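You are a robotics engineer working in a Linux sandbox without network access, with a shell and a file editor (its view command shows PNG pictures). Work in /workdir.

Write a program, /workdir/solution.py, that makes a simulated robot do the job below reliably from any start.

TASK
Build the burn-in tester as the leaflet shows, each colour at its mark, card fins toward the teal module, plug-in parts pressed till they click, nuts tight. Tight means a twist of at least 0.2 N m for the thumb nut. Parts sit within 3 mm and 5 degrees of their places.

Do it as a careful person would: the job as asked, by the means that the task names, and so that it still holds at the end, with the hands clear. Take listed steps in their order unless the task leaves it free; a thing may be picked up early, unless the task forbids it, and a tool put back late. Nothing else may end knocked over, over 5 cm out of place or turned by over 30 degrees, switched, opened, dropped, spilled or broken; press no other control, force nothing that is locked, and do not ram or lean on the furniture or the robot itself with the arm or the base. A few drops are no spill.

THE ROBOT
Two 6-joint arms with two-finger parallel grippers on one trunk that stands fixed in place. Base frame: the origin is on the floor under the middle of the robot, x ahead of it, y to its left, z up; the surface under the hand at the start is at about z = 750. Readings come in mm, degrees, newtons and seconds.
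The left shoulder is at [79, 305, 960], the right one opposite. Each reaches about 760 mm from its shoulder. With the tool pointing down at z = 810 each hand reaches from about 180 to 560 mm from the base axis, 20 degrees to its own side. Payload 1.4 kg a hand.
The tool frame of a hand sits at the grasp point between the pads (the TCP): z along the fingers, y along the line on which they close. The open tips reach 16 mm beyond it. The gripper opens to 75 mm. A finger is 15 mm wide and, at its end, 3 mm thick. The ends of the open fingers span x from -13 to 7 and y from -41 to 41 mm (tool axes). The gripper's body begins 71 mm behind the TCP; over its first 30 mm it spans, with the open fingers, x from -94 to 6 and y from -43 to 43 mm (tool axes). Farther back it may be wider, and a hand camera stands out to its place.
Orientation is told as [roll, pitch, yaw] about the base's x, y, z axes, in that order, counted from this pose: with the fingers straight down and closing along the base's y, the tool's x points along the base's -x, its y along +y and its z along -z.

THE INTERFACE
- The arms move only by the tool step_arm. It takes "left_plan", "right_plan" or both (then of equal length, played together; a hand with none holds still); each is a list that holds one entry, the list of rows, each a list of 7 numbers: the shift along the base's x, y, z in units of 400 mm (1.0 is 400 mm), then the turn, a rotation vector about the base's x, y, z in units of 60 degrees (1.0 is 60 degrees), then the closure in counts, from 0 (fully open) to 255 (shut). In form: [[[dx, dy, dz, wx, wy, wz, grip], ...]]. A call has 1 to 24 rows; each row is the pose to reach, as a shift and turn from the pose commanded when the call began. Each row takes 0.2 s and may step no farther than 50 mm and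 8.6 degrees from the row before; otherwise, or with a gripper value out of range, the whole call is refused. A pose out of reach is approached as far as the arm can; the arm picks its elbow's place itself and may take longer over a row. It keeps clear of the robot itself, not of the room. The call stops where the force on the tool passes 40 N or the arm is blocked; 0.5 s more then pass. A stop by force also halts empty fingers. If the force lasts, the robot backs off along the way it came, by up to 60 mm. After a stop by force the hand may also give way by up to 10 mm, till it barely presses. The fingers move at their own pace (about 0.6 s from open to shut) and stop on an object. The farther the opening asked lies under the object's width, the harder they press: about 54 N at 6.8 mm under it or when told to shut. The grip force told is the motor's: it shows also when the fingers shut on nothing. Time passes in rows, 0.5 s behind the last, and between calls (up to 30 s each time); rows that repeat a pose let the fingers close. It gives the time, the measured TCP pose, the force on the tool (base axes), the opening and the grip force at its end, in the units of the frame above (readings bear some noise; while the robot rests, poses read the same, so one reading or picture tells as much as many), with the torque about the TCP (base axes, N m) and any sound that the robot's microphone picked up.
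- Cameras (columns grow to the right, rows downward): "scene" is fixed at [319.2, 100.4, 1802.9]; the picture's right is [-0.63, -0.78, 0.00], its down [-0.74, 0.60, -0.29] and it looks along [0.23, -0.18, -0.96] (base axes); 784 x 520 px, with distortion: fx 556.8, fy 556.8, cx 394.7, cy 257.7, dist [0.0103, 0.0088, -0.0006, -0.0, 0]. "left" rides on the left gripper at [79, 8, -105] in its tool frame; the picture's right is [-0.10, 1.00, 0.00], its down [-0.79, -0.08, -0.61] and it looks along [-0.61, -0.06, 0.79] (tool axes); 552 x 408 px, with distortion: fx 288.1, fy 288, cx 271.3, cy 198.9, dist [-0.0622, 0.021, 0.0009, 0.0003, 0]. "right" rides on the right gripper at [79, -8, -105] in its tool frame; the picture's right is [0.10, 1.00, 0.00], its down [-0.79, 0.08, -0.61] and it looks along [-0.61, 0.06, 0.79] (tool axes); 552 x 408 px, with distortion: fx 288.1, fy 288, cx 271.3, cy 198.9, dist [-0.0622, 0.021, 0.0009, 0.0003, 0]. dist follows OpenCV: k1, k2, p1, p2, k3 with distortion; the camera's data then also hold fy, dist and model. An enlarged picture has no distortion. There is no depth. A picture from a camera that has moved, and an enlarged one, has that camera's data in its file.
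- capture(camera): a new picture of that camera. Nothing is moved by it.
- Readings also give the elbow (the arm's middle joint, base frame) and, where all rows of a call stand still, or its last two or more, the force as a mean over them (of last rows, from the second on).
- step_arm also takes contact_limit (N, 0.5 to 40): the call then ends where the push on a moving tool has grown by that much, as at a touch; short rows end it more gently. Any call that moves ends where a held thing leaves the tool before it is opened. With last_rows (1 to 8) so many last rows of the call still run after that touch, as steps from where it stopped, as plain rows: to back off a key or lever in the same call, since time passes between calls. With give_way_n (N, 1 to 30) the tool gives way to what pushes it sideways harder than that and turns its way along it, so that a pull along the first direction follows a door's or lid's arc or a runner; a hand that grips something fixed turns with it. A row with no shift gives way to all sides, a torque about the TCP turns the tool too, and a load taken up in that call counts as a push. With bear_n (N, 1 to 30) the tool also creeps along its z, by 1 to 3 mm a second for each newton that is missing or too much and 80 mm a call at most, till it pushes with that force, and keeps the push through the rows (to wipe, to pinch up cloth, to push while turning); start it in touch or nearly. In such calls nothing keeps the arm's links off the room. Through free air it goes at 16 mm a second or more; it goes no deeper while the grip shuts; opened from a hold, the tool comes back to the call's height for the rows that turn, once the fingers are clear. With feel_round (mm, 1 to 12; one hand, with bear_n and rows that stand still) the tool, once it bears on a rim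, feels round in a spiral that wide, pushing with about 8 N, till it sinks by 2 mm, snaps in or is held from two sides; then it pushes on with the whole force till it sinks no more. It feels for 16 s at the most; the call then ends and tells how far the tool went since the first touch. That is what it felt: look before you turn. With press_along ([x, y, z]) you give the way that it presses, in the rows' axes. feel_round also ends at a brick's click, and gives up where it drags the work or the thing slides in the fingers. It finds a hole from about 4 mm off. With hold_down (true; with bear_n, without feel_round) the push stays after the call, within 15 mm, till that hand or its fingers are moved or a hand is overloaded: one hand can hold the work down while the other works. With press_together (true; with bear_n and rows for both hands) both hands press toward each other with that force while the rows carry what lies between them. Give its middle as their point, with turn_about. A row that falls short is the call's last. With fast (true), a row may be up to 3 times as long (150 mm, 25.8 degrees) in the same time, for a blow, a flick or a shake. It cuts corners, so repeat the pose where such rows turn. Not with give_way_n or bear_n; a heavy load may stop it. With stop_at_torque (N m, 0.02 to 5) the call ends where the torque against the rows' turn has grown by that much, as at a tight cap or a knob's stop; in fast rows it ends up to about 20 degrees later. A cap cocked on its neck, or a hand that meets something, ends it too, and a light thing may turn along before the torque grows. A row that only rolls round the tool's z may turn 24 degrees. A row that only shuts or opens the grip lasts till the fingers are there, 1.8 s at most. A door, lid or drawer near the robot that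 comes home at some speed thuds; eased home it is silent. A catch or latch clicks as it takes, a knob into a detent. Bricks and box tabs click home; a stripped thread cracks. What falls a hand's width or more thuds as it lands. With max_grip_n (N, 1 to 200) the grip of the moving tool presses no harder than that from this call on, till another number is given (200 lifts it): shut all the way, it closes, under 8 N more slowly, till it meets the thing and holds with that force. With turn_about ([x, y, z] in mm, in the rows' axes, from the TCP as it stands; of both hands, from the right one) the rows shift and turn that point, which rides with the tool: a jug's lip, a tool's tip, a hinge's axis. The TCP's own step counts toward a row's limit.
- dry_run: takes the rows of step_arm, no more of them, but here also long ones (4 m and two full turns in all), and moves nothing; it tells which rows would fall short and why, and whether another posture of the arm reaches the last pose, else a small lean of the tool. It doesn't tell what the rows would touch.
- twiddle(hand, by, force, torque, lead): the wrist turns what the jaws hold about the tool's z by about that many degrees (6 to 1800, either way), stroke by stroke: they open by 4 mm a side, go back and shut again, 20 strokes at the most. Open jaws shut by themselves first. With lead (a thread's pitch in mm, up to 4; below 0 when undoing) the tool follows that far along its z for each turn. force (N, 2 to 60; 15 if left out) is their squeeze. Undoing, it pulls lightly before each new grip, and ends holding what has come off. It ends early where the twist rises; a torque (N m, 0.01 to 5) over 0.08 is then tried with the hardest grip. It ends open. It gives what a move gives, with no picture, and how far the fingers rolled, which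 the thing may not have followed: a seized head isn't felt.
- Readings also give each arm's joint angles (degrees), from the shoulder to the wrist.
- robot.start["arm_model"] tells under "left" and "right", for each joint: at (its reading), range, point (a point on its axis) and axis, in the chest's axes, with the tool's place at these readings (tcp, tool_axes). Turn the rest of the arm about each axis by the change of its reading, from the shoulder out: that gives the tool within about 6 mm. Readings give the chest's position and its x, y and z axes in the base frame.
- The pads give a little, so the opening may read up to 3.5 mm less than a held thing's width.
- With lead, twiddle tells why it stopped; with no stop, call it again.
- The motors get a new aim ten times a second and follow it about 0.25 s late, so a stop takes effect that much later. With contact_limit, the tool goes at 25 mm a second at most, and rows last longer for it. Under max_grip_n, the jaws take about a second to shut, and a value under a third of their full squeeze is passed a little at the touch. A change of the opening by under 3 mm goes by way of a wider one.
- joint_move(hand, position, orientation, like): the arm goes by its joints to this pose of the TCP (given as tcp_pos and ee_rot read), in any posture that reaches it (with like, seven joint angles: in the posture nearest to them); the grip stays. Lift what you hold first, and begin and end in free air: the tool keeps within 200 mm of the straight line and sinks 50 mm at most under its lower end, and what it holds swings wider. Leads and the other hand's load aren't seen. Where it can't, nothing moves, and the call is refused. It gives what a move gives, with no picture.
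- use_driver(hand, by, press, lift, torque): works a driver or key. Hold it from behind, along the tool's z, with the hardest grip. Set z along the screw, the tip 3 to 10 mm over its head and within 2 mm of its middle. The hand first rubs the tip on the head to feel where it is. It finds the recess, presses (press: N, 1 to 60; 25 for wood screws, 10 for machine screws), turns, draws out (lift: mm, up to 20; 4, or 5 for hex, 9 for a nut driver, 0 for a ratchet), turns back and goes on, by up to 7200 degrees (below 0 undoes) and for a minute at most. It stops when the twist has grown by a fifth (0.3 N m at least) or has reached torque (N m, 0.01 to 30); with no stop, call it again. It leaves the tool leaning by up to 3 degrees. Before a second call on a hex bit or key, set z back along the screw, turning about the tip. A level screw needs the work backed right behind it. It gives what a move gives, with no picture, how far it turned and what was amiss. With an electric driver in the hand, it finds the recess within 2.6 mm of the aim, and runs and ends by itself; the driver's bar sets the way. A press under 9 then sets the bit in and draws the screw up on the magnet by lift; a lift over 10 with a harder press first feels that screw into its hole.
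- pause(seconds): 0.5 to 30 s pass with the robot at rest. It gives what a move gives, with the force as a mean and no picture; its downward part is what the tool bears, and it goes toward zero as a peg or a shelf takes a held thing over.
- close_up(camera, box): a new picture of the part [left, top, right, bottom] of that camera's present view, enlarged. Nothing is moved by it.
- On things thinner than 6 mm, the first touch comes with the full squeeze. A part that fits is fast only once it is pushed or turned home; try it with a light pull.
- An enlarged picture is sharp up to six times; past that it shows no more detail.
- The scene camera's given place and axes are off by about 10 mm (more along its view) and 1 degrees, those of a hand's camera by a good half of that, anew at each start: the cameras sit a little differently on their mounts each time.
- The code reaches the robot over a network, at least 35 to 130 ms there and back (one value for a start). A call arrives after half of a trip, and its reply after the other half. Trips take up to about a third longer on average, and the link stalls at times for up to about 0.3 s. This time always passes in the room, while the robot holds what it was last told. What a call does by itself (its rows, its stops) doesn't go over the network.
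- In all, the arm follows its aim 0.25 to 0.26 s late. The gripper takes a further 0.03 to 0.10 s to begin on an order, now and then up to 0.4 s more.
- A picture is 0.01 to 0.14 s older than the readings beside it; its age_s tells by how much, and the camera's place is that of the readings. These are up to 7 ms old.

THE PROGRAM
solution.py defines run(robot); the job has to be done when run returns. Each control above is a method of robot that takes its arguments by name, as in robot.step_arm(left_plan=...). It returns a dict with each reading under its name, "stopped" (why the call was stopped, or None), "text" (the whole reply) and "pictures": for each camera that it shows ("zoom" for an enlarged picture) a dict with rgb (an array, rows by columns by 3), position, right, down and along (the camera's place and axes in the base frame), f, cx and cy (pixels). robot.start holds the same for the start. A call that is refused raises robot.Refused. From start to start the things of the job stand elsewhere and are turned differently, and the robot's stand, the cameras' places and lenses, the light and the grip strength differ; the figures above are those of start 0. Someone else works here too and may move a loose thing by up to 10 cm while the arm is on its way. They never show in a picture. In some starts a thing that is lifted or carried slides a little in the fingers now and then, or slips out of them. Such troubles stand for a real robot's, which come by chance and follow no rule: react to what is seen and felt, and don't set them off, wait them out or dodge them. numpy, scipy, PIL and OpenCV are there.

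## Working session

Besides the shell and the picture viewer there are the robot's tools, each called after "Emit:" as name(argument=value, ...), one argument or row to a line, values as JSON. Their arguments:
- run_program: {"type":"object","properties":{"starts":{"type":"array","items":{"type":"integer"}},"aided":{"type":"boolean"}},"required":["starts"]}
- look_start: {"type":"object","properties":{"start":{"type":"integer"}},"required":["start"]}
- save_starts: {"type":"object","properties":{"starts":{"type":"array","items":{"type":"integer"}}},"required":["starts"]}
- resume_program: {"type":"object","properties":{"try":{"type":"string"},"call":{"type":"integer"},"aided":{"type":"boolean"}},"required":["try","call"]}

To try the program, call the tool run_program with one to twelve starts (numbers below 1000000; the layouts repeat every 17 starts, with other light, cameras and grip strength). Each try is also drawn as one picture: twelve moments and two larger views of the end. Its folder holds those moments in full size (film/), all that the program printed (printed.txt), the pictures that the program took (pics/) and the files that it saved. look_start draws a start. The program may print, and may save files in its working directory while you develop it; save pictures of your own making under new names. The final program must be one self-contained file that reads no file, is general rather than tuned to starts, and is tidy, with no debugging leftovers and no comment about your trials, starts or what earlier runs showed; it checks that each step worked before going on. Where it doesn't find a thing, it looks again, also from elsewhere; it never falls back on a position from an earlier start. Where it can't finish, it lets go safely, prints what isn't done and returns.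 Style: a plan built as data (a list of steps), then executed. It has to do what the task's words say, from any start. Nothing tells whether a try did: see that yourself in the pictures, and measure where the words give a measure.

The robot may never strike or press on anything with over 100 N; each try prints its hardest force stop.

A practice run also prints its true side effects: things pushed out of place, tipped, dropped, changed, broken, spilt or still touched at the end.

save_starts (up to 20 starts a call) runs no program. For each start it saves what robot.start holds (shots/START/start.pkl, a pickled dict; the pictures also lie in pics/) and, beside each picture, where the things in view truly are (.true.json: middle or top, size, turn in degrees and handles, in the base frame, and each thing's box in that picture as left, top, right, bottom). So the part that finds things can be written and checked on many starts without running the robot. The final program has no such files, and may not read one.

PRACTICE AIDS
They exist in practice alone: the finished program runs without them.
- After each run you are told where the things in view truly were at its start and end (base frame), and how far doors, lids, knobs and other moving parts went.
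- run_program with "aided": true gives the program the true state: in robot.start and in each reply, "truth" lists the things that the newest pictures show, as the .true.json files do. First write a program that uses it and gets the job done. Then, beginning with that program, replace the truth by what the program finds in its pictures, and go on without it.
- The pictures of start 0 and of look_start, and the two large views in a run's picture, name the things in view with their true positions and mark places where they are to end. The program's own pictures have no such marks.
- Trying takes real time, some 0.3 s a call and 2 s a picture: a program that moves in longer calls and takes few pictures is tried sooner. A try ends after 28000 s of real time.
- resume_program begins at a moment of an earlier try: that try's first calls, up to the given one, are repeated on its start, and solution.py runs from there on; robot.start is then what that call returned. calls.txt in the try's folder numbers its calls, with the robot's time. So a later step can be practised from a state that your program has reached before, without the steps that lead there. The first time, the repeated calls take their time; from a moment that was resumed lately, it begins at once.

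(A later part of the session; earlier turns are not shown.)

```bash
cd /workdir; cat src/a_geom.py src/b_track.py
```

```text
"""Builds the burn-in tester with two arms, a scene camera and two hand cameras.

Lengths are in mm, angles in degrees, poses are 4 x 4 matrices.
"""
import heapq
from collections import namedtuple
from itertools import permutations
from operator import itemgetter

import cv2
import numpy as np
from scipy.spatial.transform import Rotation

cv2.setNumThreads(1)

# ---------------------------------------------------------------- poses

TABLE = 750.0
X, Y, Z = np.eye(3)
DOWN = np.diag([-1.0, 1.0, -1.0])
CUBE = np.mgrid[-1:2:2, -1:2:2, -1:2:2].reshape(3, -1).T


def rot(vector):
    return cv2.Rodrigues(np.radians(np.asarray(vector, float)))[0]


def rotvec(matrix):
    return np.degrees(Rotation.from_matrix(matrix[:3, :3]).as_rotvec())


def pose(place=(0, 0, 0), turn=None):
    out = np.eye(4)
    out[:3, 3] = place
    if turn is not None:
        out[:3, :3] = turn
    return out


def flat(x, y, yaw=0.0, z=TABLE):
    return pose((x, y, z), rot(Z * yaw))


def turned(p, yaw):
    return p @ pose(turn=rot(Z * yaw))


def inv(p):
    return pose(-p[:3, :3].T @ p[:3, 3], p[:3, :3].T)


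def apply(p, points):
    return np.asarray(points, float) @ p[:3, :3].T + p[:3, 3]


def shifted(p, shift):
    return pose(p[:3, 3] + shift, p[:3, :3])


def nudged(p, twist):
    """The pose after a shift and a turn about its own origin, both in the outer axes."""
    return pose(p[:3, 3] + twist[:3], rot(twist[3:]) @ p[:3, :3])


def between(a, b):
    """The twist that nudges a into b."""
    return np.r_[b[:3, 3] - a[:3, 3], rotvec(b[:3, :3] @ a[:3, :3].T)]


def steps(a, b, count):
    """So many evenly spaced poses that lead from a to b."""
    twist = between(a, b)
    return [nudged(a, twist * (k + 1) / count) for k in range(count)]


def yaw_of(p):
    return np.degrees(np.arctan2(p[1, 0] - p[0, 1], p[0, 0] + p[1, 1]))


def lean_of(p):
    return np.degrees(np.arccos(np.clip(p[2, 2], -1, 1)))


def upright(p, height=0.0):
    """The pose without its lean, kept in place at that height."""
    return pose(apply(p, Z * height) - Z * height, rot(Z * yaw_of(p)))


def wrap(angle, period=360.0):
    return (angle + period / 2) % period - period / 2


def norm(v):
    return float(np.linalg.norm(v))


def lever(axes, point):
    """The twist about a point that unit shifts along and turns about the axes of a pose make."""
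    out = np.kron(np.eye(2), axes[:3, :3])
    out[:3, 3:] = np.radians(np.cross(axes[:3, :3].T, point - axes[:3, 3])).T
    return out


def scatter(spread, place=None, axes=None):
    """The covariance of a pose that is uncertain by spread along and about its own or the given axes."""
    root = np.diag(np.maximum(spread, 0.01))
    if place is not None:
        root = lever(place if axes is None else axes, place[:3, 3]) @ root
    return root @ root.T


def aim(yaw, tilt):
    """Tool axes with a level closing line and the fingers tilted away from the hand camera."""
    return rot(Z * yaw) @ rot(-Y * tilt) @ DOWN


# ---------------------------------------------------------------- shapes and edge fitting

COLOURS = {
    'wood': (222, 190, 145), 'pcb': (35, 120, 70), 'black': (42, 42, 46), 'navy': (45, 72, 120),
    'steel': (170, 175, 182), 'post': (105, 130, 115), 'gold': (225, 215, 150), 'brass': (195, 168, 65),
    'teal': (45, 155, 145), 'grey': (125, 125, 135), 'blue': (45, 75, 190), 'purple': (135, 60, 175),
    'red': (210, 55, 65), 'yellow': (225, 195, 45), 'green': (55, 175, 85), 'white': (225, 228, 228),
    'orange': (228, 125, 50), 'finger': (50, 50, 52), 'card': (45, 45, 40), 'hole': (30, 28, 25)}
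FLAWS = np.array([0.2, 0.2])  # by how much a thing's outline may be swollen, and its size be off, against its model
PAINTS = list(COLOURS)
PALETTE = np.array(list(COLOURS.values()), np.float32)


def box(paint, x, y, z):
    return paint, -1, (x[0], y[0], z[0]), (x[1], y[1], z[1])


def block(paint, x, y, length, width, z):
    return box(paint, (x - length / 2, x + length / 2), (y - width / 2, y + width / 2), z)


def rod(paint, axis, middle, radius, span):
    lo, hi = np.array(middle, float) - radius, np.array(middle, float) + radius
    lo[axis], hi[axis] = span
    return paint, axis, lo, hi


def frame(paint, x, y, length, width, wall, z):
    """Four walls round a pocket; length and width are the outer ones."""
    return ([block(paint, x + s * (length - wall) / 2, y, wall, width, z) for s in (-1, 1)]
            + [block(paint, x, y + s * (width - wall) / 2, length - 2 * wall, wall, z) for s in (-1, 1)])


class Shape:
    """A rigid thing made of boxes and rods along its axes, with points spread over their edges."""

    def __init__(self, solids, spacing=2.0):
        self.solids = solids
        self.paint = np.array([PAINTS.index(s[0]) for s in solids])
        self.axis = np.array([s[1] for s in solids])
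        self.lo = np.array([s[2] for s in solids], np.float32)
        self.hi = np.array([s[3] for s in solids], np.float32)
        self.low, self.high = self.lo.min(0), self.hi.max(0)
        self.middle = (self.low + self.high) / 2.0
        self.radius = np.median(self.hi - self.lo, axis=1) / 2 * (self.axis >= 0)
        self.corners = np.array([[(self.low, self.high)[i >> k & 1][k] for k in range(3)] for i in range(8)])
        self.spacing = spacing
        edges = [e for i in range(len(solids)) for e in self._edges(i)]
        self.points, self.ways, self.owner = self._stack(edges)

    @staticmethod
    def _stack(edges):
        return (np.concatenate([p for p, _, _ in edges]),
                np.concatenate([np.broadcast_to(w, p.shape) for p, w, _ in edges]),
                np.concatenate([np.full(len(p), i) for p, _, i in edges]))

    def _line(self, i, k, point):
        length = self.hi[i, k] - self.lo[i, k]
        count = int(length / self.spacing + 0.3)
        points = np.tile(np.asarray(point, float), (count, 1))
        points[:, k] = self.lo[i, k] + length * (np.arange(count) + 1) / (count + 1)
        return points, np.eye(3)[k], i

    def _edges(self, i):
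        lo, hi, k = self.lo[i], self.hi[i], self.axis[i]
        thin = hi - lo < 0.3
        if k < 0:
            for k in range(3):
                a, b = (k + 1) % 3, (k + 2) % 3
                for u in (hi[a], lo[a])[:2 - thin[a]]:
                    for v in (hi[b], lo[b])[:2 - thin[b]]:
                        yield self._line(i, k, u * np.eye(3)[a] + v * np.eye(3)[b])
            return
        a, b = np.eye(3)[(k + 1) % 3], np.eye(3)[(k + 2) % 3]
        radius = (hi - lo) @ a / 2
        count = max(8, int(2 * np.pi * radius / self.spacing))
        angle = np.arange(count)[:, None] * 2 * np.pi / count
        for end in (hi[k], lo[k])[:2 - thin[k]]:
            points = (lo + hi) / 2 + radius * (np.cos(angle) * a + np.sin(angle) * b)
            points[:, k] = end
            yield points, np.cos(angle) * b - np.sin(angle) * a, i

    def outline(self, eye):
        """The fixed edge points together with the rods' silhouettes as seen from eye."""
        edges = []
        for i in np.nonzero(self.axis >= 0)[0]:
            k = self.axis[i]
            middle = (self.lo[i] + self.hi[i]) / 2
            side = np.cross(np.eye(3)[k], eye - middle)
            side *= (self.hi[i] - self.lo[i])[(k + 1) % 3] / 2 / max(norm(side), 1e-6)
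            edges += [self._line(i, k, middle + side), self._line(i, k, middle - side)]
        if not edges:
            return self.points, self.ways, self.owner
        return tuple(np.concatenate(p) for p in zip((self.points, self.ways, self.owner), self._stack(edges)))

    def edges(self, view, place, others):
        return Edges(view, self, place, others)

    def cast(self, eye, rays):
        """Distance, solid and face (0 to 2: normal axis, 3: round) that each ray meets first."""
        eye, rays = eye.astype(np.float32), rays.astype(np.float32)
        slope = 1 / np.where(np.abs(rays) < 1e-7, np.float32(1e-7), rays)
        a, b = (self.low - eye) * slope, (self.high - eye) * slope
        near = np.nonzero(np.minimum(a, b).max(1) <= np.maximum(a, b).min(1))[0]
        depth = np.full(len(rays), np.inf, np.float32)
        solid, face = np.zeros((2, len(rays)), int)
        if not len(near):
            return depth, solid, face
        rays, slope = rays[near], slope[near]
        a = (self.lo - eye).T[:, None, :] * slope.T[:, :, None]
        b = (self.hi - eye).T[:, None, :] * slope.T[:, :, None]
        enters, leave = np.minimum(a, b), np.maximum(a, b).min(0)
        enter = enters.max(0)
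        for i in np.nonzero(self.axis >= 0)[0]:
            across = [(self.axis[i] + 1) % 3, (self.axis[i] + 2) % 3]
            radius = (self.hi[i] - self.lo[i])[across[0]] / 2
            off, way = (eye - (self.lo[i] + self.hi[i]) / 2)[across], rays[:, across]
            square = (way * way).sum(1) + 1e-9
            mid = -(way @ off) / square
            room = (radius ** 2 - ((off + way * mid[:, None]) ** 2).sum(1)) / square
            half = np.sqrt(np.maximum(room, 0))
            enter[:, i] = np.where(room > 0, np.maximum(enter[:, i], mid - half), np.inf)
            leave[:, i] = np.minimum(leave[:, i], mid + half)
        enter[(enter > leave) | (enter < 0)] = np.inf
        first, rows = enter.argmin(1), np.arange(len(near))
        planes = enters[:, rows, first]
        depth[near], solid[near] = enter[rows, first], first
        face[near] = np.where(depth[near] > planes.max(0) + 1e-3, 3, planes.argmax(0))
        return depth, solid, face


def joined(bodies):
    """One shape made of placed shapes that stand square to each other."""
    return Shape([(paint, axis, *np.sort(apply(place, (lo, hi)), axis=0)) for shape, place in bodies
                  for paint, axis, lo, hi in shape.solids], bodies[0][0].spacing)


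class View:
    """A picture without distortion and the pose of its camera (x right, y down, z along)."""

    def __init__(self, picture):
        image = np.asarray(picture['rgb'])
        self.f, self.centre = float(picture['f']), np.array([picture['cx'], picture['cy']], float)
        if picture.get('dist') is not None:
            cx, cy = self.centre
            seen = np.array([[self.f, 0, cx], [0, picture.get('fy', self.f), cy], [0, 0, 1]])
            ideal = np.array([[self.f, 0, cx], [0, self.f, cy], [0, 0, 1]])
            maps = cv2.initUndistortRectifyMap(seen, np.asarray(picture['dist'], float), None, ideal,
                                               image.shape[1::-1], cv2.CV_32FC1)
            image = cv2.remap(image, *maps, cv2.INTER_CUBIC, borderMode=cv2.BORDER_REPLICATE)
        self.rgb = image
        self.size = np.array(image.shape[1::-1])
        self.smooth = cv2.GaussianBlur(image.astype(np.float32), (0, 0), 0.7)
        u, _, v = np.linalg.svd(np.array([picture['right'], picture['down'], picture['along']], float).T)
        self.pose = pose(picture['position'], u @ v)
        self.blind = np.zeros(image.shape[:2], np.uint8)

    def project(self, points):
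        local = apply(inv(self.pose), points)
        return local[..., :2] / np.maximum(local[..., 2:], 1.0) * self.f + self.centre

    def rays(self, pixels):
        rays = np.c_[(np.reshape(pixels, (-1, 2)) - self.centre) / self.f, np.ones(np.size(pixels) // 2)]
        return rays / np.linalg.norm(rays, axis=1)[:, None] @ self.pose[:3, :3].T

    def on_plane(self, pixels, z):
        rays = self.rays(pixels)
        return self.pose[:3, 3] + rays * ((z - self.pose[2, 3]) / rays[:, 2])[:, None]

    def blank(self, pieces):
        """Marks what the convex pieces hide."""
        for piece in pieces:
            cv2.fillConvexPoly(self.blind, cv2.convexHull(np.rint(self.project(piece)).astype(np.int32)), 1)
        self.blind = cv2.dilate(self.blind, np.ones((2 * int(2 + self.f / 300) + 1,) * 2, np.uint8))

    def sees(self, pixels, margin=3):
        inside = np.all((pixels > margin) & (pixels < self.size - 1 - margin), axis=-1)
        u, v = np.moveaxis(np.clip(pixels, 0, self.size - 1).astype(int), -1, 0)
        return inside & (self.blind[v, u] == 0)

    def sample(self, pixels):
        pixels = pixels.astype(np.float32)
        return cv2.remap(self.smooth, pixels[..., 0], pixels[..., 1], cv2.INTER_LINEAR,
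                         borderMode=cv2.BORDER_REPLICATE)

    def colours(self, points, bodies):
        """The colour seen at each point; not a number where the point is hidden."""
        pixels = self.project(points)
        shown = self.trace(pixels, bodies)[0] > np.linalg.norm(points - self.pose[:3, 3], axis=1) - 2
        return np.where((shown & self.sees(pixels))[:, None], self.sample(pixels[None])[0], np.nan)

    def trace(self, pixels, bodies):
        """Distance, body (-1: the table), solid and shade (paint * 4 + face) behind each pixel."""
        rays = self.rays(pixels)
        depth = np.full(len(rays), 1e5)
        body, solid, shade = np.full(len(rays), -1), np.zeros(len(rays), int), np.full(len(rays), 2)
        for k, (shape, place) in enumerate(bodies):
            back = inv(place)
            d, s, f = shape.cast(apply(back, self.pose[:3, 3]), rays @ back[:3, :3].T)
            hit = d < depth
            depth[hit], body[hit], solid[hit], shade[hit] = d[hit], k, s[hit], (shape.paint[s] * 4 + f)[hit]
        return depth, body, solid, shade


class Edges:
    """The edges of a placed shape that one view shows, with the colour step expected across each."""

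    def __init__(self, view, shape, place, others=(), limit=900):
        self.view = view
        points, ways, owner = shape.outline(apply(inv(place), view.pose[:3, 3]))
        keep = np.nonzero(view.sees(view.project(apply(place, points)), 6))[0]
        if len(keep) > 3 * limit:
            keep = np.sort(np.random.default_rng(0).choice(keep, 3 * limit, replace=False))
        self.index, self.points, self.ways, owner = keep, points[keep], ways[keep], owner[keep]
        self.count = 0
        if not len(keep):
            return
        pixels, normals = self.locate(place)
        distance = np.linalg.norm(apply(place, self.points) - view.pose[:3, 3], axis=1)
        sides = np.concatenate([pixels - 1.2 * normals, pixels + 1.2 * normals])
        depth, body, solid, shade = (a.reshape(2, -1) for a in view.trace(sides, [(shape, place), *others]))
        slack = 0.6 + 5 * distance / view.f + np.sqrt(3 * shape.radius[owner] * distance / view.f)
        mine = (body == 0) & (solid == owner) & (np.abs(depth - distance) < slack)
        painted = shade[0] // 4 != shade[1] // 4
        good = mine.any(0) & (depth > distance - slack).all(0) & (shade[0] != shade[1])
        eaves = (body < 0) & (np.abs(self.points[:, 2] - 4.75) < 1) & (place[2, 3] < TABLE + 6) & (np.abs(self.ways[:, 2]) < 0.5)
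        shade[eaves], lit = 3, ~eaves.any(0)  # under an overhang the table lies in shadow
        self.index, self.points, self.ways = keep[good], self.points[good], self.ways[good]
        self.shade, self.painted, self.count = shade[:, good], (painted & lit)[good], int(good.sum())
        self.step = (PALETTE[self.shade[1] // 4] - PALETTE[self.shade[0] // 4]) * lit[good, None]
        self.outward, self.scale = ((body[0] == 0) * 1.0 - (body[1] == 0))[good], (view.f / distance)[good]

    def locate(self, place):
        pixels = self.view.project(apply(place, self.points))
        along = self.view.project(apply(place, self.points + 0.1 * self.ways)) - pixels
        along /= np.linalg.norm(along, axis=1)[:, None] + 1e-9
        return pixels, along[:, ::-1] * (1, -1)

    def learn_colours(self, place):
        """Replaces the nominal colour steps by those that the picture shows beside the edges."""
        pixels, normals = self.locate(place)
        seen = self.view.sample(np.array([pixels - 2 * normals, pixels + 2 * normals]))
        pair = self.shade.min(0) * 1000 + self.shade.max(0)
        sign = np.where(self.shade[0] < self.shade[1], 1, -1)[:, None]
        for key in np.unique(pair):
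            rows = pair == key
            if rows.sum() >= 4:
                step = np.median(((seen[1] - seen[0]) * sign)[rows], axis=0) * sign[rows]
                self.step[rows] = 0.25 * self.step[rows] + 0.75 * step

    def response(self, place, reach):
        """How well the expected step shows at each whole-pixel offset along each edge's normal."""
        pixels, normals = self.locate(place)
        offsets = np.arange(-reach - 2, reach + 3)
        line = pixels[:, None] + offsets[:, None] * normals[:, None]
        aside = normals[:, None, ::-1] * (1.3, -1.3)
        profile = sum(self.view.sample(line + k * aside) for k in (-1, 0, 1)) / 3
        change = profile[:, 2:] - profile[:, :-2]
        way = self.step / (np.linalg.norm(self.step, axis=1)[:, None] + 1e-3)
        forward = np.einsum('nsc,nc->ns', change, way)
        astray = np.linalg.norm(change - forward[..., None] * way[:, None], axis=2)
        vague = np.linalg.norm(self.step, axis=1)[:, None] < 8
        return pixels, normals, np.where(vague, np.linalg.norm(change, axis=2), forward - 0.3 * astray)

    def measure(self, place, reach):
        """Offset in pixels from each edge to its match, and the match's weight."""
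        pixels, normals, score = self.response(place, reach)
        inner = score[:, 1:-1]
        peaks = (inner >= score[:, :-2]) & (inner >= score[:, 2:])
        offsets = np.arange(-reach, reach + 1)
        best = (np.sqrt(np.maximum(inner, 0)) * peaks * np.exp(-0.6 * (offsets / reach) ** 2)).argmax(1)
        rows = np.arange(self.count)
        a, b, c = score[rows, best], score[rows, best + 1], score[rows, best + 2]
        offset = offsets[best] + np.clip(0.5 * (a - c) / np.minimum(a - 2 * b + c, -1e-3), -0.6, 0.6)
        weight = np.clip((b - 4) / 25, 0, 1) * peaks[rows, best] * np.where(self.painted, 1, 0.4)
        return pixels, normals, offset, weight

    def slopes(self, place, normals):
        """Pixels along the normals for each mm and degree of a nudge of the shape."""
        view = self.view
        world = apply(place, self.points)
        local = apply(inv(view.pose), world)
        push = np.c_[normals, -(normals * local[:, :2]).sum(1) / local[:, 2]] * (view.f / local[:, 2:])
        push = push @ view.pose[:3, :3].T
        return np.c_[push, np.radians(np.cross(world - place[:3, 3], push))]

    def flaws(self, pixels, normals):
        """Pixels along the normals for each mm by which the thing is swollen and by which it is larger."""
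        spokes = pixels - pixels.mean(0)
        growth = (spokes * normals).sum(1) / (np.sqrt((spokes ** 2).sum(1).mean()) + 1)
        return np.c_[self.outward, growth] * self.scale[:, None]

    def best_shift(self, place, reach):
        """The shift in the picture, up to reach pixels, under which the edges match best."""
        _, normals, score = self.response(place, int(1.42 * reach) + 1)
        score = np.clip(score, 0, 45)[self.painted][::1 + self.count // 400]
        normals = normals[self.painted][::1 + self.count // 400]
        grid = np.mgrid[-reach:reach + 1, -reach:reach + 1].reshape(2, -1).T
        column = np.rint(normals @ grid.T).astype(int) + score.shape[1] // 2
        total = np.take_along_axis(score, column, 1).sum(0) * (1 - 0.12 * (grid ** 2).sum(1) / reach ** 2)
        return grid[total.argmax()]


class Fit:
    """A fitted pose, the share of the edges that matched, their number and the pose's information.

    Its support is that share among the edges that fix the pose's least proven direction.
    """

    def __init__(self, place, share=0.0, count=0, information=None, support=0.0):
        self.pose, self.share, self.count, self.information, self.support = place, share, count, information, support
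        self.merit = share * min(1, count / 40) * min(1, 0.6 + support)


def fit_shape(views, shape, guess, covariance, others=(), search=0, reaches=(6, 4, 3, 2), start=None):
    """Fits a shape to its edges in the views, held to the guess by its covariance."""
    prior = np.linalg.inv(covariance)
    place = guess if start is None else start
    flawed = np.diag(np.r_[np.zeros(6), FLAWS ** -2])
    flawed[:6, :6] = prior
    if search:
        edges = shape.edges(views[0], place, others)
        if edges.count < 8 or edges.painted.sum() < 6:
            return Fit(guess)
        shift = edges.best_shift(place, int(search))
        normals = edges.locate(place)[1]
        slopes = edges.slopes(place, normals) * np.sqrt(20 / edges.count)
        wanted = normals @ shift * np.sqrt(20 / edges.count)
        place = nudged(place, np.linalg.solve(slopes.T @ slopes + prior, slopes.T @ wanted))
    for turn, reach in enumerate(reaches):
        if turn in (0, len(reaches) - 2):
            found = [e for e in (shape.edges(v, place, others) for v in views) if e.count]
            if sum(e.count for e in found) < 8:
                return Fit(guess)
            for edges in found if turn else ():
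                edges.learn_colours(place)
        matches = [e.measure(place, reach) for e in found]
        slopes = np.concatenate([np.c_[e.slopes(place, m[1]), e.flaws(*m[:2])] for e, m in zip(found, matches)])
        offset, weight = (np.concatenate([m[k] for m in matches]) for k in (2, 3))
        gone, twist = np.r_[between(guess, place), 0, 0], np.zeros(8)
        for scale in np.geomspace(reach, max(0.6, reach / 5), 5):
            trust = weight / (1 + ((offset - slopes @ twist) / scale) ** 2) ** 1.5
            information = slopes.T @ (slopes * trust[:, None]) / (1 + trust.sum() / 150)
            pull = slopes.T @ (offset * trust) / (1 + trust.sum() / 150)
            twist = np.linalg.solve(information + flawed, pull - flawed @ gone)
        place = nudged(place, twist[:6])
    information = information[:6, :6] - information[:6, 6:] @ np.linalg.solve((information + flawed)[6:, 6:], information[6:, :6])
    painted = np.concatenate([e.painted & (np.linalg.norm(e.step, axis=1) > 20) for e in found])
    met = (np.abs(offset - slopes @ twist) < 1.3) & (weight > np.where(painted, 0.15, 0.06))
    matched = met & painted
    proven, expected = (slopes[rows, :6].T @ slopes[rows, :6] + 3 * prior for rows in (matched, painted))
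    support = np.linalg.eigvals(np.linalg.solve(expected, proven)).real.min()
    return Fit(place, matched.sum() / max(painted.sum(), 1), int(met.sum()), information, support)


def search_shape(views, shape, guess, covariance, others=(), good=0.7, tries=12):
    """Fits a shape from starts scattered round the guess until one matches well."""
    rng, spread = np.random.default_rng(len(shape.points)), np.sqrt(np.diag(covariance))
    scale = views[0].f / norm(apply(guess, shape.middle) - views[0].pose[:3, 3])
    blur = scale * (spread[:3].max() + np.radians(spread[3:].max()) * norm(shape.high - shape.low) / 4)
    reaches = [r for r in (12, 9, 6, 4, 3, 2) if r < max(5, 2.5 * blur)]
    best = Fit(guess)
    for turn in range(tries):
        start = nudged(guess, rng.multivariate_normal(np.zeros(6), covariance) * (turn > 2))
        search = min(70, (2.5 if turn != 2 else 6) * blur + 2) if turn else 0
        fit = fit_shape(views, shape, guess, 4 * covariance, others, search, reaches, start)
        best = max(best, fit, key=lambda f: f.merit)
        if best.share > good and best.support > 0.3 and (turn or blur < 3):
            break
    return fit_shape(views, shape, guess, 4 * covariance, others, 0, (3, 2, 2), best.pose) if best.count else best
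```

```bash
cd /workdir; cat src/c_models.py src/d_kin.py src/e_hand.py
```

```text
# ---------------------------------------------------------------- the kit

PCB, POST_TOP, STUD_TOP = 13.6, 79.6, 99.0
ROW = 26.0 * np.arange(2, -3, -1)
POSTS = ((12.0, 79.0), (12.0, -79.0))
KIT_PAINTS = {'module': ('grey', 'teal'), 'card': ('red', 'yellow', 'green', 'white', 'orange'),
              'fuse': ('purple', 'orange', 'orange', 'purple', 'orange')}
MARKS = {'module': [(-74.5, y, PCB) for y in (106, -106)], 'card': [(-24.8, y, 34.5) for y in ROW],
         'fuse': [(-65.5, y, PCB) for y in ROW]}


def chassis_shape(marks):
    """Origin on the table under the middle, x toward the fan sockets; the marks run from +y to -y."""
    film = (PCB, PCB + 0.05)
    solids = [block('steel', 0, 0, 177, 258, (4, 13)), block('pcb', 0, 0, 172.6, 252, (13, PCB))]
    solids += [box('navy', x, (-64, 64), (PCB, 46.75)) for x in ((-24.7, -21.7), (46.3, 49.3))]
    for side, (x, y), mark in zip((1, -1), POSTS, marks['module']):
        solids += [rod('gold', 2, (end, side * 122, 0), 2.5, film) for end in (-82, 82)]
        solids += frame('black', 58, side * 106, 19, 25, 1.8, (PCB, 19.3))
        solids += frame('black', -45, side * 106, 45, 25, 2, (PCB, 19.1))
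        solids += frame('navy', 71, side * 36, 22.2, 66.8, 2.7, (PCB, 29.5))
        solids += [rod('post', 2, (x, y, 0), 5.5, (PCB, POST_TOP)), rod('steel', 2, (x, y, 0), 2.8, (POST_TOP, STUD_TOP)),
                   block(mark, -74.5, side * 106, 6, 24, film)]
    for tooth in zip([*(ROW + 1.5), -64], [64, *(ROW - 1.5)]):
        solids += [box('navy', x, tooth, (PCB, 48.3)) for x in ((-21.7, -18), (42.3, 46.3))]
    for y, card, fuse in zip(ROW, marks['card'], marks['fuse']):
        solids += frame('black', 12, y, 53.3, 6.5, 2.2, (PCB, 20.7)) + frame('black', -57.7, y, 8.2, 22.1, 2.6, (PCB, 21.2))
        solids += [rod(card, 0, (0, y, 34.5), 6, (-24.75, -24.7)), block(fuse, -65.5, y, 6, 16, film)]
    return Shape(solids)


def module_shape(paint):
    return Shape([block(paint, 0, 0, 52.3, 29.9, (5.9, 25.5)), block('black', 0, 0, 40, 20, (0, 5.9))], 1.5)


def relay_shape():
    return Shape([block('blue', 0, 0, 20.7, 27.9, (5.3, 33.0)), block('black', 0, 0, 14, 20.2, (0, 5.3))], 1.2)


def fan_shape():
    return Shape([block('black', 0, 0, 15, 60, (0, 60))], 1.5)


def card_shape(paint):
    """The fins stand out toward -y."""
    return Shape([block(paint, 0, 0, 47.6, 11.7, (52.7, 64)), block('card', 0, 0, 66, 1.6, (7.5, 53.3)),
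                  block('card', 0, 0, 48, 1.6, (0, 7.5)), box('grey', (-13, 13), (-7, -0.8), (20, 43.4))], 1.5)


def fuse_shape(paint):
    return Shape([block(paint, 0, 0, 5, 18.9, (7.1, 19.2))] + [block('steel', 0, y, 0.8, 5.3, (0, 7.1)) for y in (-4.9, 4.9)], 0.8)


def bar_shape():
    return Shape([block('steel', 0, 0, 22, 180, (0, 9))] + [rod('hole', 2, (0, y, 0), 3.4, (9, 9.05)) for _, y in POSTS], 1.5)


def nut_shape():
    return Shape([rod('brass', 2, (0, 0, 0), 12.55, (4, 14)), rod('brass', 2, (0, 0, 0), 7, (0, 4)),
                  rod('hole', 2, (0, 0, 0), 3.5, (14, 14.05))], 1.0)


def rack_shape():
    return Shape([block('black', 0, 0, 80, 170, (0, 4))]
                 + [s for k in range(-2, 3) for s in frame('black', 0, 32 * k, 73.4, 9, 3, (4, 20))])


def fan_tray_shape():
    return Shape([block('black', 0, 0, 44, 176, (0, 4))] + [s for y in (-48, 48) for s in frame('black', 0, y, 22, 67, 2.7, (4, 15))])


def fuse_strip_shape():
    return Shape([block('black', 0, 0, 30, 180, (0, 3.7))] + [block('black', 0, 36 * k, 8.6, 23, (3.7, 11.2)) for k in range(-2, 3)], 1.5)


def bar_rest_shape():
    return Shape([block('black', 0, 0, 36, 130, (0, 4))] + [block('black', 0, y, 28, 6, (4, 12)) for y in (-50, 50)])

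# ---------------------------------------------------------------- kinematics

JOINTS = [0, 1, 3, 4, 5, 6]


class Chain:
    """Forward and closed-form inverse kinematics of one arm."""

    def __init__(self, model, chest):
        self.at = np.array(model['at'])[JOINTS]
        self.range = np.array(model['range'])[JOINTS]
        self.points = np.array(model['point'])[JOINTS] + chest
        self.axes = np.array(model['axis'])[JOINTS]
        self.axes /= np.linalg.norm(self.axes, axis=1)[:, None]
        u, _, v = np.linalg.svd(np.array(model['tool_axes']).T)
        self.tool = pose(np.array(model['tcp']) + chest, u @ v)
        tool, points, axes = self.forward([0, 0, 90, 0, 90, 0])
        self.base, self.shoulder = points[0, :2], np.array([points[1, 0] - points[0, 0], points[1, 2]])
        self.upper = points[2, 2] - points[1, 2]
        forearm = (points[3] - points[2])[[0, 2]]
        self.lower, self.kink = norm(forearm), np.degrees(np.arctan2(forearm[1], forearm[0]))
        self.wrist = points[4, 0] - points[3, 0]
        self.wrist_in_tool = apply(inv(tool), (points[4, 0], points[3, 1], points[3, 2]))
        self.signs = np.sign([axes[0, 2], axes[4, 2], axes[5, 0]])

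    def forward(self, angles):
        """The tool's pose, and a point on and the direction of each joint's axis."""
        turn, shift = np.eye(3), np.zeros(3)
        points, axes = np.zeros((2, 6, 3))
        for i in range(6):
            points[i], axes[i] = turn @ self.points[i] + shift, turn @ self.axes[i]
            turn = turn @ rot(self.axes[i] * (angles[i] - self.at[i]))
            shift = points[i] - turn @ self.points[i]
        return pose(shift, turn) @ self.tool, points, axes

    def wrist_angles(self, tool):
        """Heading of the arm's plane, and the tool's pitch, swing and roll relative to it."""
        centre = apply(tool, self.wrist_in_tool)
        heading = np.degrees(np.arctan2(centre[1] - self.base[1], centre[0] - self.base[0]))
        local = rot(-Z * heading) @ tool[:3, :3]
        pitch = np.degrees(np.arctan2(-local[2, 2], local[0, 2]))
        swing = np.degrees(np.arcsin(np.clip(local[1, 2], -1, 1)))
        rest = rot(-Z * swing) @ rot(-Y * pitch) @ local
        return heading, pitch, swing, np.degrees(np.arctan2(rest[2, 1], rest[1, 1]))

    def polar(self, tool):
        """Radius, bearing and height of the TCP about the shoulder, then the wrist's angles."""
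        dx, dy = tool[:2, 3] - self.base
        return np.array([np.hypot(dx, dy), np.arctan2(dy, dx), tool[2, 3], *self.wrist_angles(tool)])

    def from_polar(self, values):
        radius, bearing, height, heading, pitch, swing, roll = values
        turn = rot(Z * heading) @ rot(Y * pitch) @ rot(Z * swing) @ rot(X * roll) @ rot(Y * 90)
        return pose((*(self.base + radius * np.array([np.cos(bearing), np.sin(bearing)])), height), turn)

    def margin(self, angles):
        return 4 * min((angles - self.range[:, 0]).min(), (self.range[:, 1] - angles).min())

    def inverse(self, tool):
        """Joint angles, and the room left (mm of stretch or of joint travel; negative: unreachable)."""
        centre = apply(tool, self.wrist_in_tool)
        heading, pitch, swing, roll = self.wrist_angles(tool)
        out = norm(centre[:2] - self.base) - self.shoulder[0] - self.wrist * np.cos(np.radians(pitch))
        up = centre[2] - self.shoulder[1] + self.wrist * np.sin(np.radians(pitch))
        span = np.hypot(out, up)
        bend = np.arccos(np.clip((span ** 2 - self.upper ** 2 - self.lower ** 2) / (2 * self.upper * self.lower), -1, 1))
        lift = np.degrees(np.arctan2(out, up) - np.arctan2(self.lower * np.sin(bend), self.upper + self.lower * np.cos(bend)))
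        elbow = np.degrees(bend) + self.kink
        angles = np.array([heading * self.signs[0], lift, elbow, pitch - lift - elbow + 90,
                           90 + swing * self.signs[1], roll * self.signs[2]])
        return angles, min(self.upper + self.lower - span, self.margin(angles))

    def jacobian(self, angles, point=None):
        """Twist of the tool (at point) for one degree of each joint."""
        tool, points, axes = self.forward(angles)
        point = tool[:3, 3] if point is None else point
        return np.r_[np.radians(np.cross(axes, point - points)).T, axes.T]



# ---------------------------------------------------------------- the gripper

OPEN, TIP = 75.0, 16.0
PAD = np.array([0.0, 0.0, 8.0])
FINGER = np.array([(16, -4, 2.5), (3, -15.5, 5.2), (-8, -26, 7.3), (-27, -45, 15), (-45, -72, 22.7), (-52, -94, 26),
                   (-66, -94, 30)])  # z, far x, thickness
HAND_BOUNDS = np.array([(-94, -55, -80), (-94, 55, -80), (100, 0, -110), (0, -45, TIP), (0, 45, TIP)])
FINGER_OUTLINE = (((6, 3.46, 13.5), (6, 7.08, -5.9), 24, 1), ((6, 8.08, -10.9), (6, 22.66, -45), 14, 1),
                  ((6, 0.7, 15.8), (6, 1.5, 15.8), 6, 1), ((-4.74, 0, 15), (-15.5, 0, 2.77), 14, -1),
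                  ((-17.5, 0, 0.27), (-32.8, 0, -25), 10, -1))


def finger_sections(gap, side, heights):
    """Corners of one finger's cross-sections, in the tool's frame."""
    far, thick = (np.interp(heights, FINGER[::-1, 0], FINGER[::-1, k]) for k in (1, 2))
    return np.array([[(x, side * (gap / 2 + y), z) for x in (a, 6) for y in (0, t)] for z, a, t in zip(heights, far, thick)])


def gripper_outlines(gap):
    """Convex pieces of the gripper that the hand camera sees."""
    pieces = [np.array([(x, y, z) for x in (-94, 7) for y in (-gap / 2 - 36, gap / 2 + 36) for z in (-62, -100)])]
    for side in (1, -1):
        sections = finger_sections(gap, side, FINGER[:, 0])
        pieces += [sections[k:k + 2].reshape(-1, 3) for k in range(len(sections) - 1)]
    return pieces


def gripper_points(gap, camera):
    """Points over the fingers, the body, the wrist and the hand camera, in the tool's frame."""
    points = []
    for side in (1, -1):
        for a, b, c, d in finger_sections(gap, side, np.r_[16:-10:-4, -12:-66:-5]):
            count = int((c[0] - a[0]) / 5) + 2
            points += [np.linspace(a, c, count), np.linspace(b, d, count), np.linspace(a, b, 5)[1:-1], [(c + d) / 2]]
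    wide = max(43, gap / 2 + 30)
    points.append(np.mgrid[-94:6:15j, -wide:wide:15j, -64:-101:2j].reshape(3, -1).T)
    ring = 38 * np.array([(np.cos(a), np.sin(a), 0) for a in np.arange(16) * np.pi / 8])
    points += [ring + (-44, 0, z) for z in (-120, -150, -180, -210, -250)]
    lens = camera[:3, 3] - 10 * camera[:3, 2]
    points += [apply(camera, np.mgrid[-13:13:4j, -13:13:4j, -24:2:4j].reshape(3, -1).T), np.linspace(lens, (-10, 0, -125), 12)]
    return np.concatenate(points)


def clearance(points, bodies):
    """The least distance from the points to the table and the bodies; negative inside them."""
    least = points[:, 2].min() - TABLE
    for shape, place in bodies:
        local = apply(inv(place), points)
        near = local[np.all((local > shape.low - 25) & (local < shape.high + 25), axis=1)][:, None]
        if len(near):
            outside = np.maximum(shape.lo - near, near - shape.hi)
            least = min(least, (np.linalg.norm(np.maximum(outside, 0), axis=2) + np.minimum(outside.max(2), 0)).min())
    return float(least)


class FingerEdges(Edges):
    """The dark fingers' outline against what lies behind them."""

    def __init__(self, view, place):
        points, ways = [], []
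        for side in (1, -1):
            for a, b, count, sense in FINGER_OUTLINE[:5 if view.gap > 60 else 3]:
                a, b = (np.add(p, (0, view.gap / 2, 0)) * (1, side, 1) for p in (a, b))
                points.append(np.linspace(a, b, count))
                ways.append(np.tile((b - a) / norm(b - a) * side * sense, (count, 1)))
        points, ways = np.concatenate(points), np.concatenate(ways)
        keep = view.sees(view.project(apply(place, points)), 6)
        self.view, self.points, self.ways, self.count = view, points[keep], ways[keep], int(keep.sum())
        self.painted, self.step = np.ones(self.count, bool), np.full((self.count, 3), 100.0)
        self.outward, self.scale = np.zeros((2, self.count))

    def learn_colours(self, place):
        """The fingers are darker than nearly everything, so the nominal step stays."""


class Fingers:
    @staticmethod
    def edges(view, place, others):
        return FingerEdges(view, place)
```

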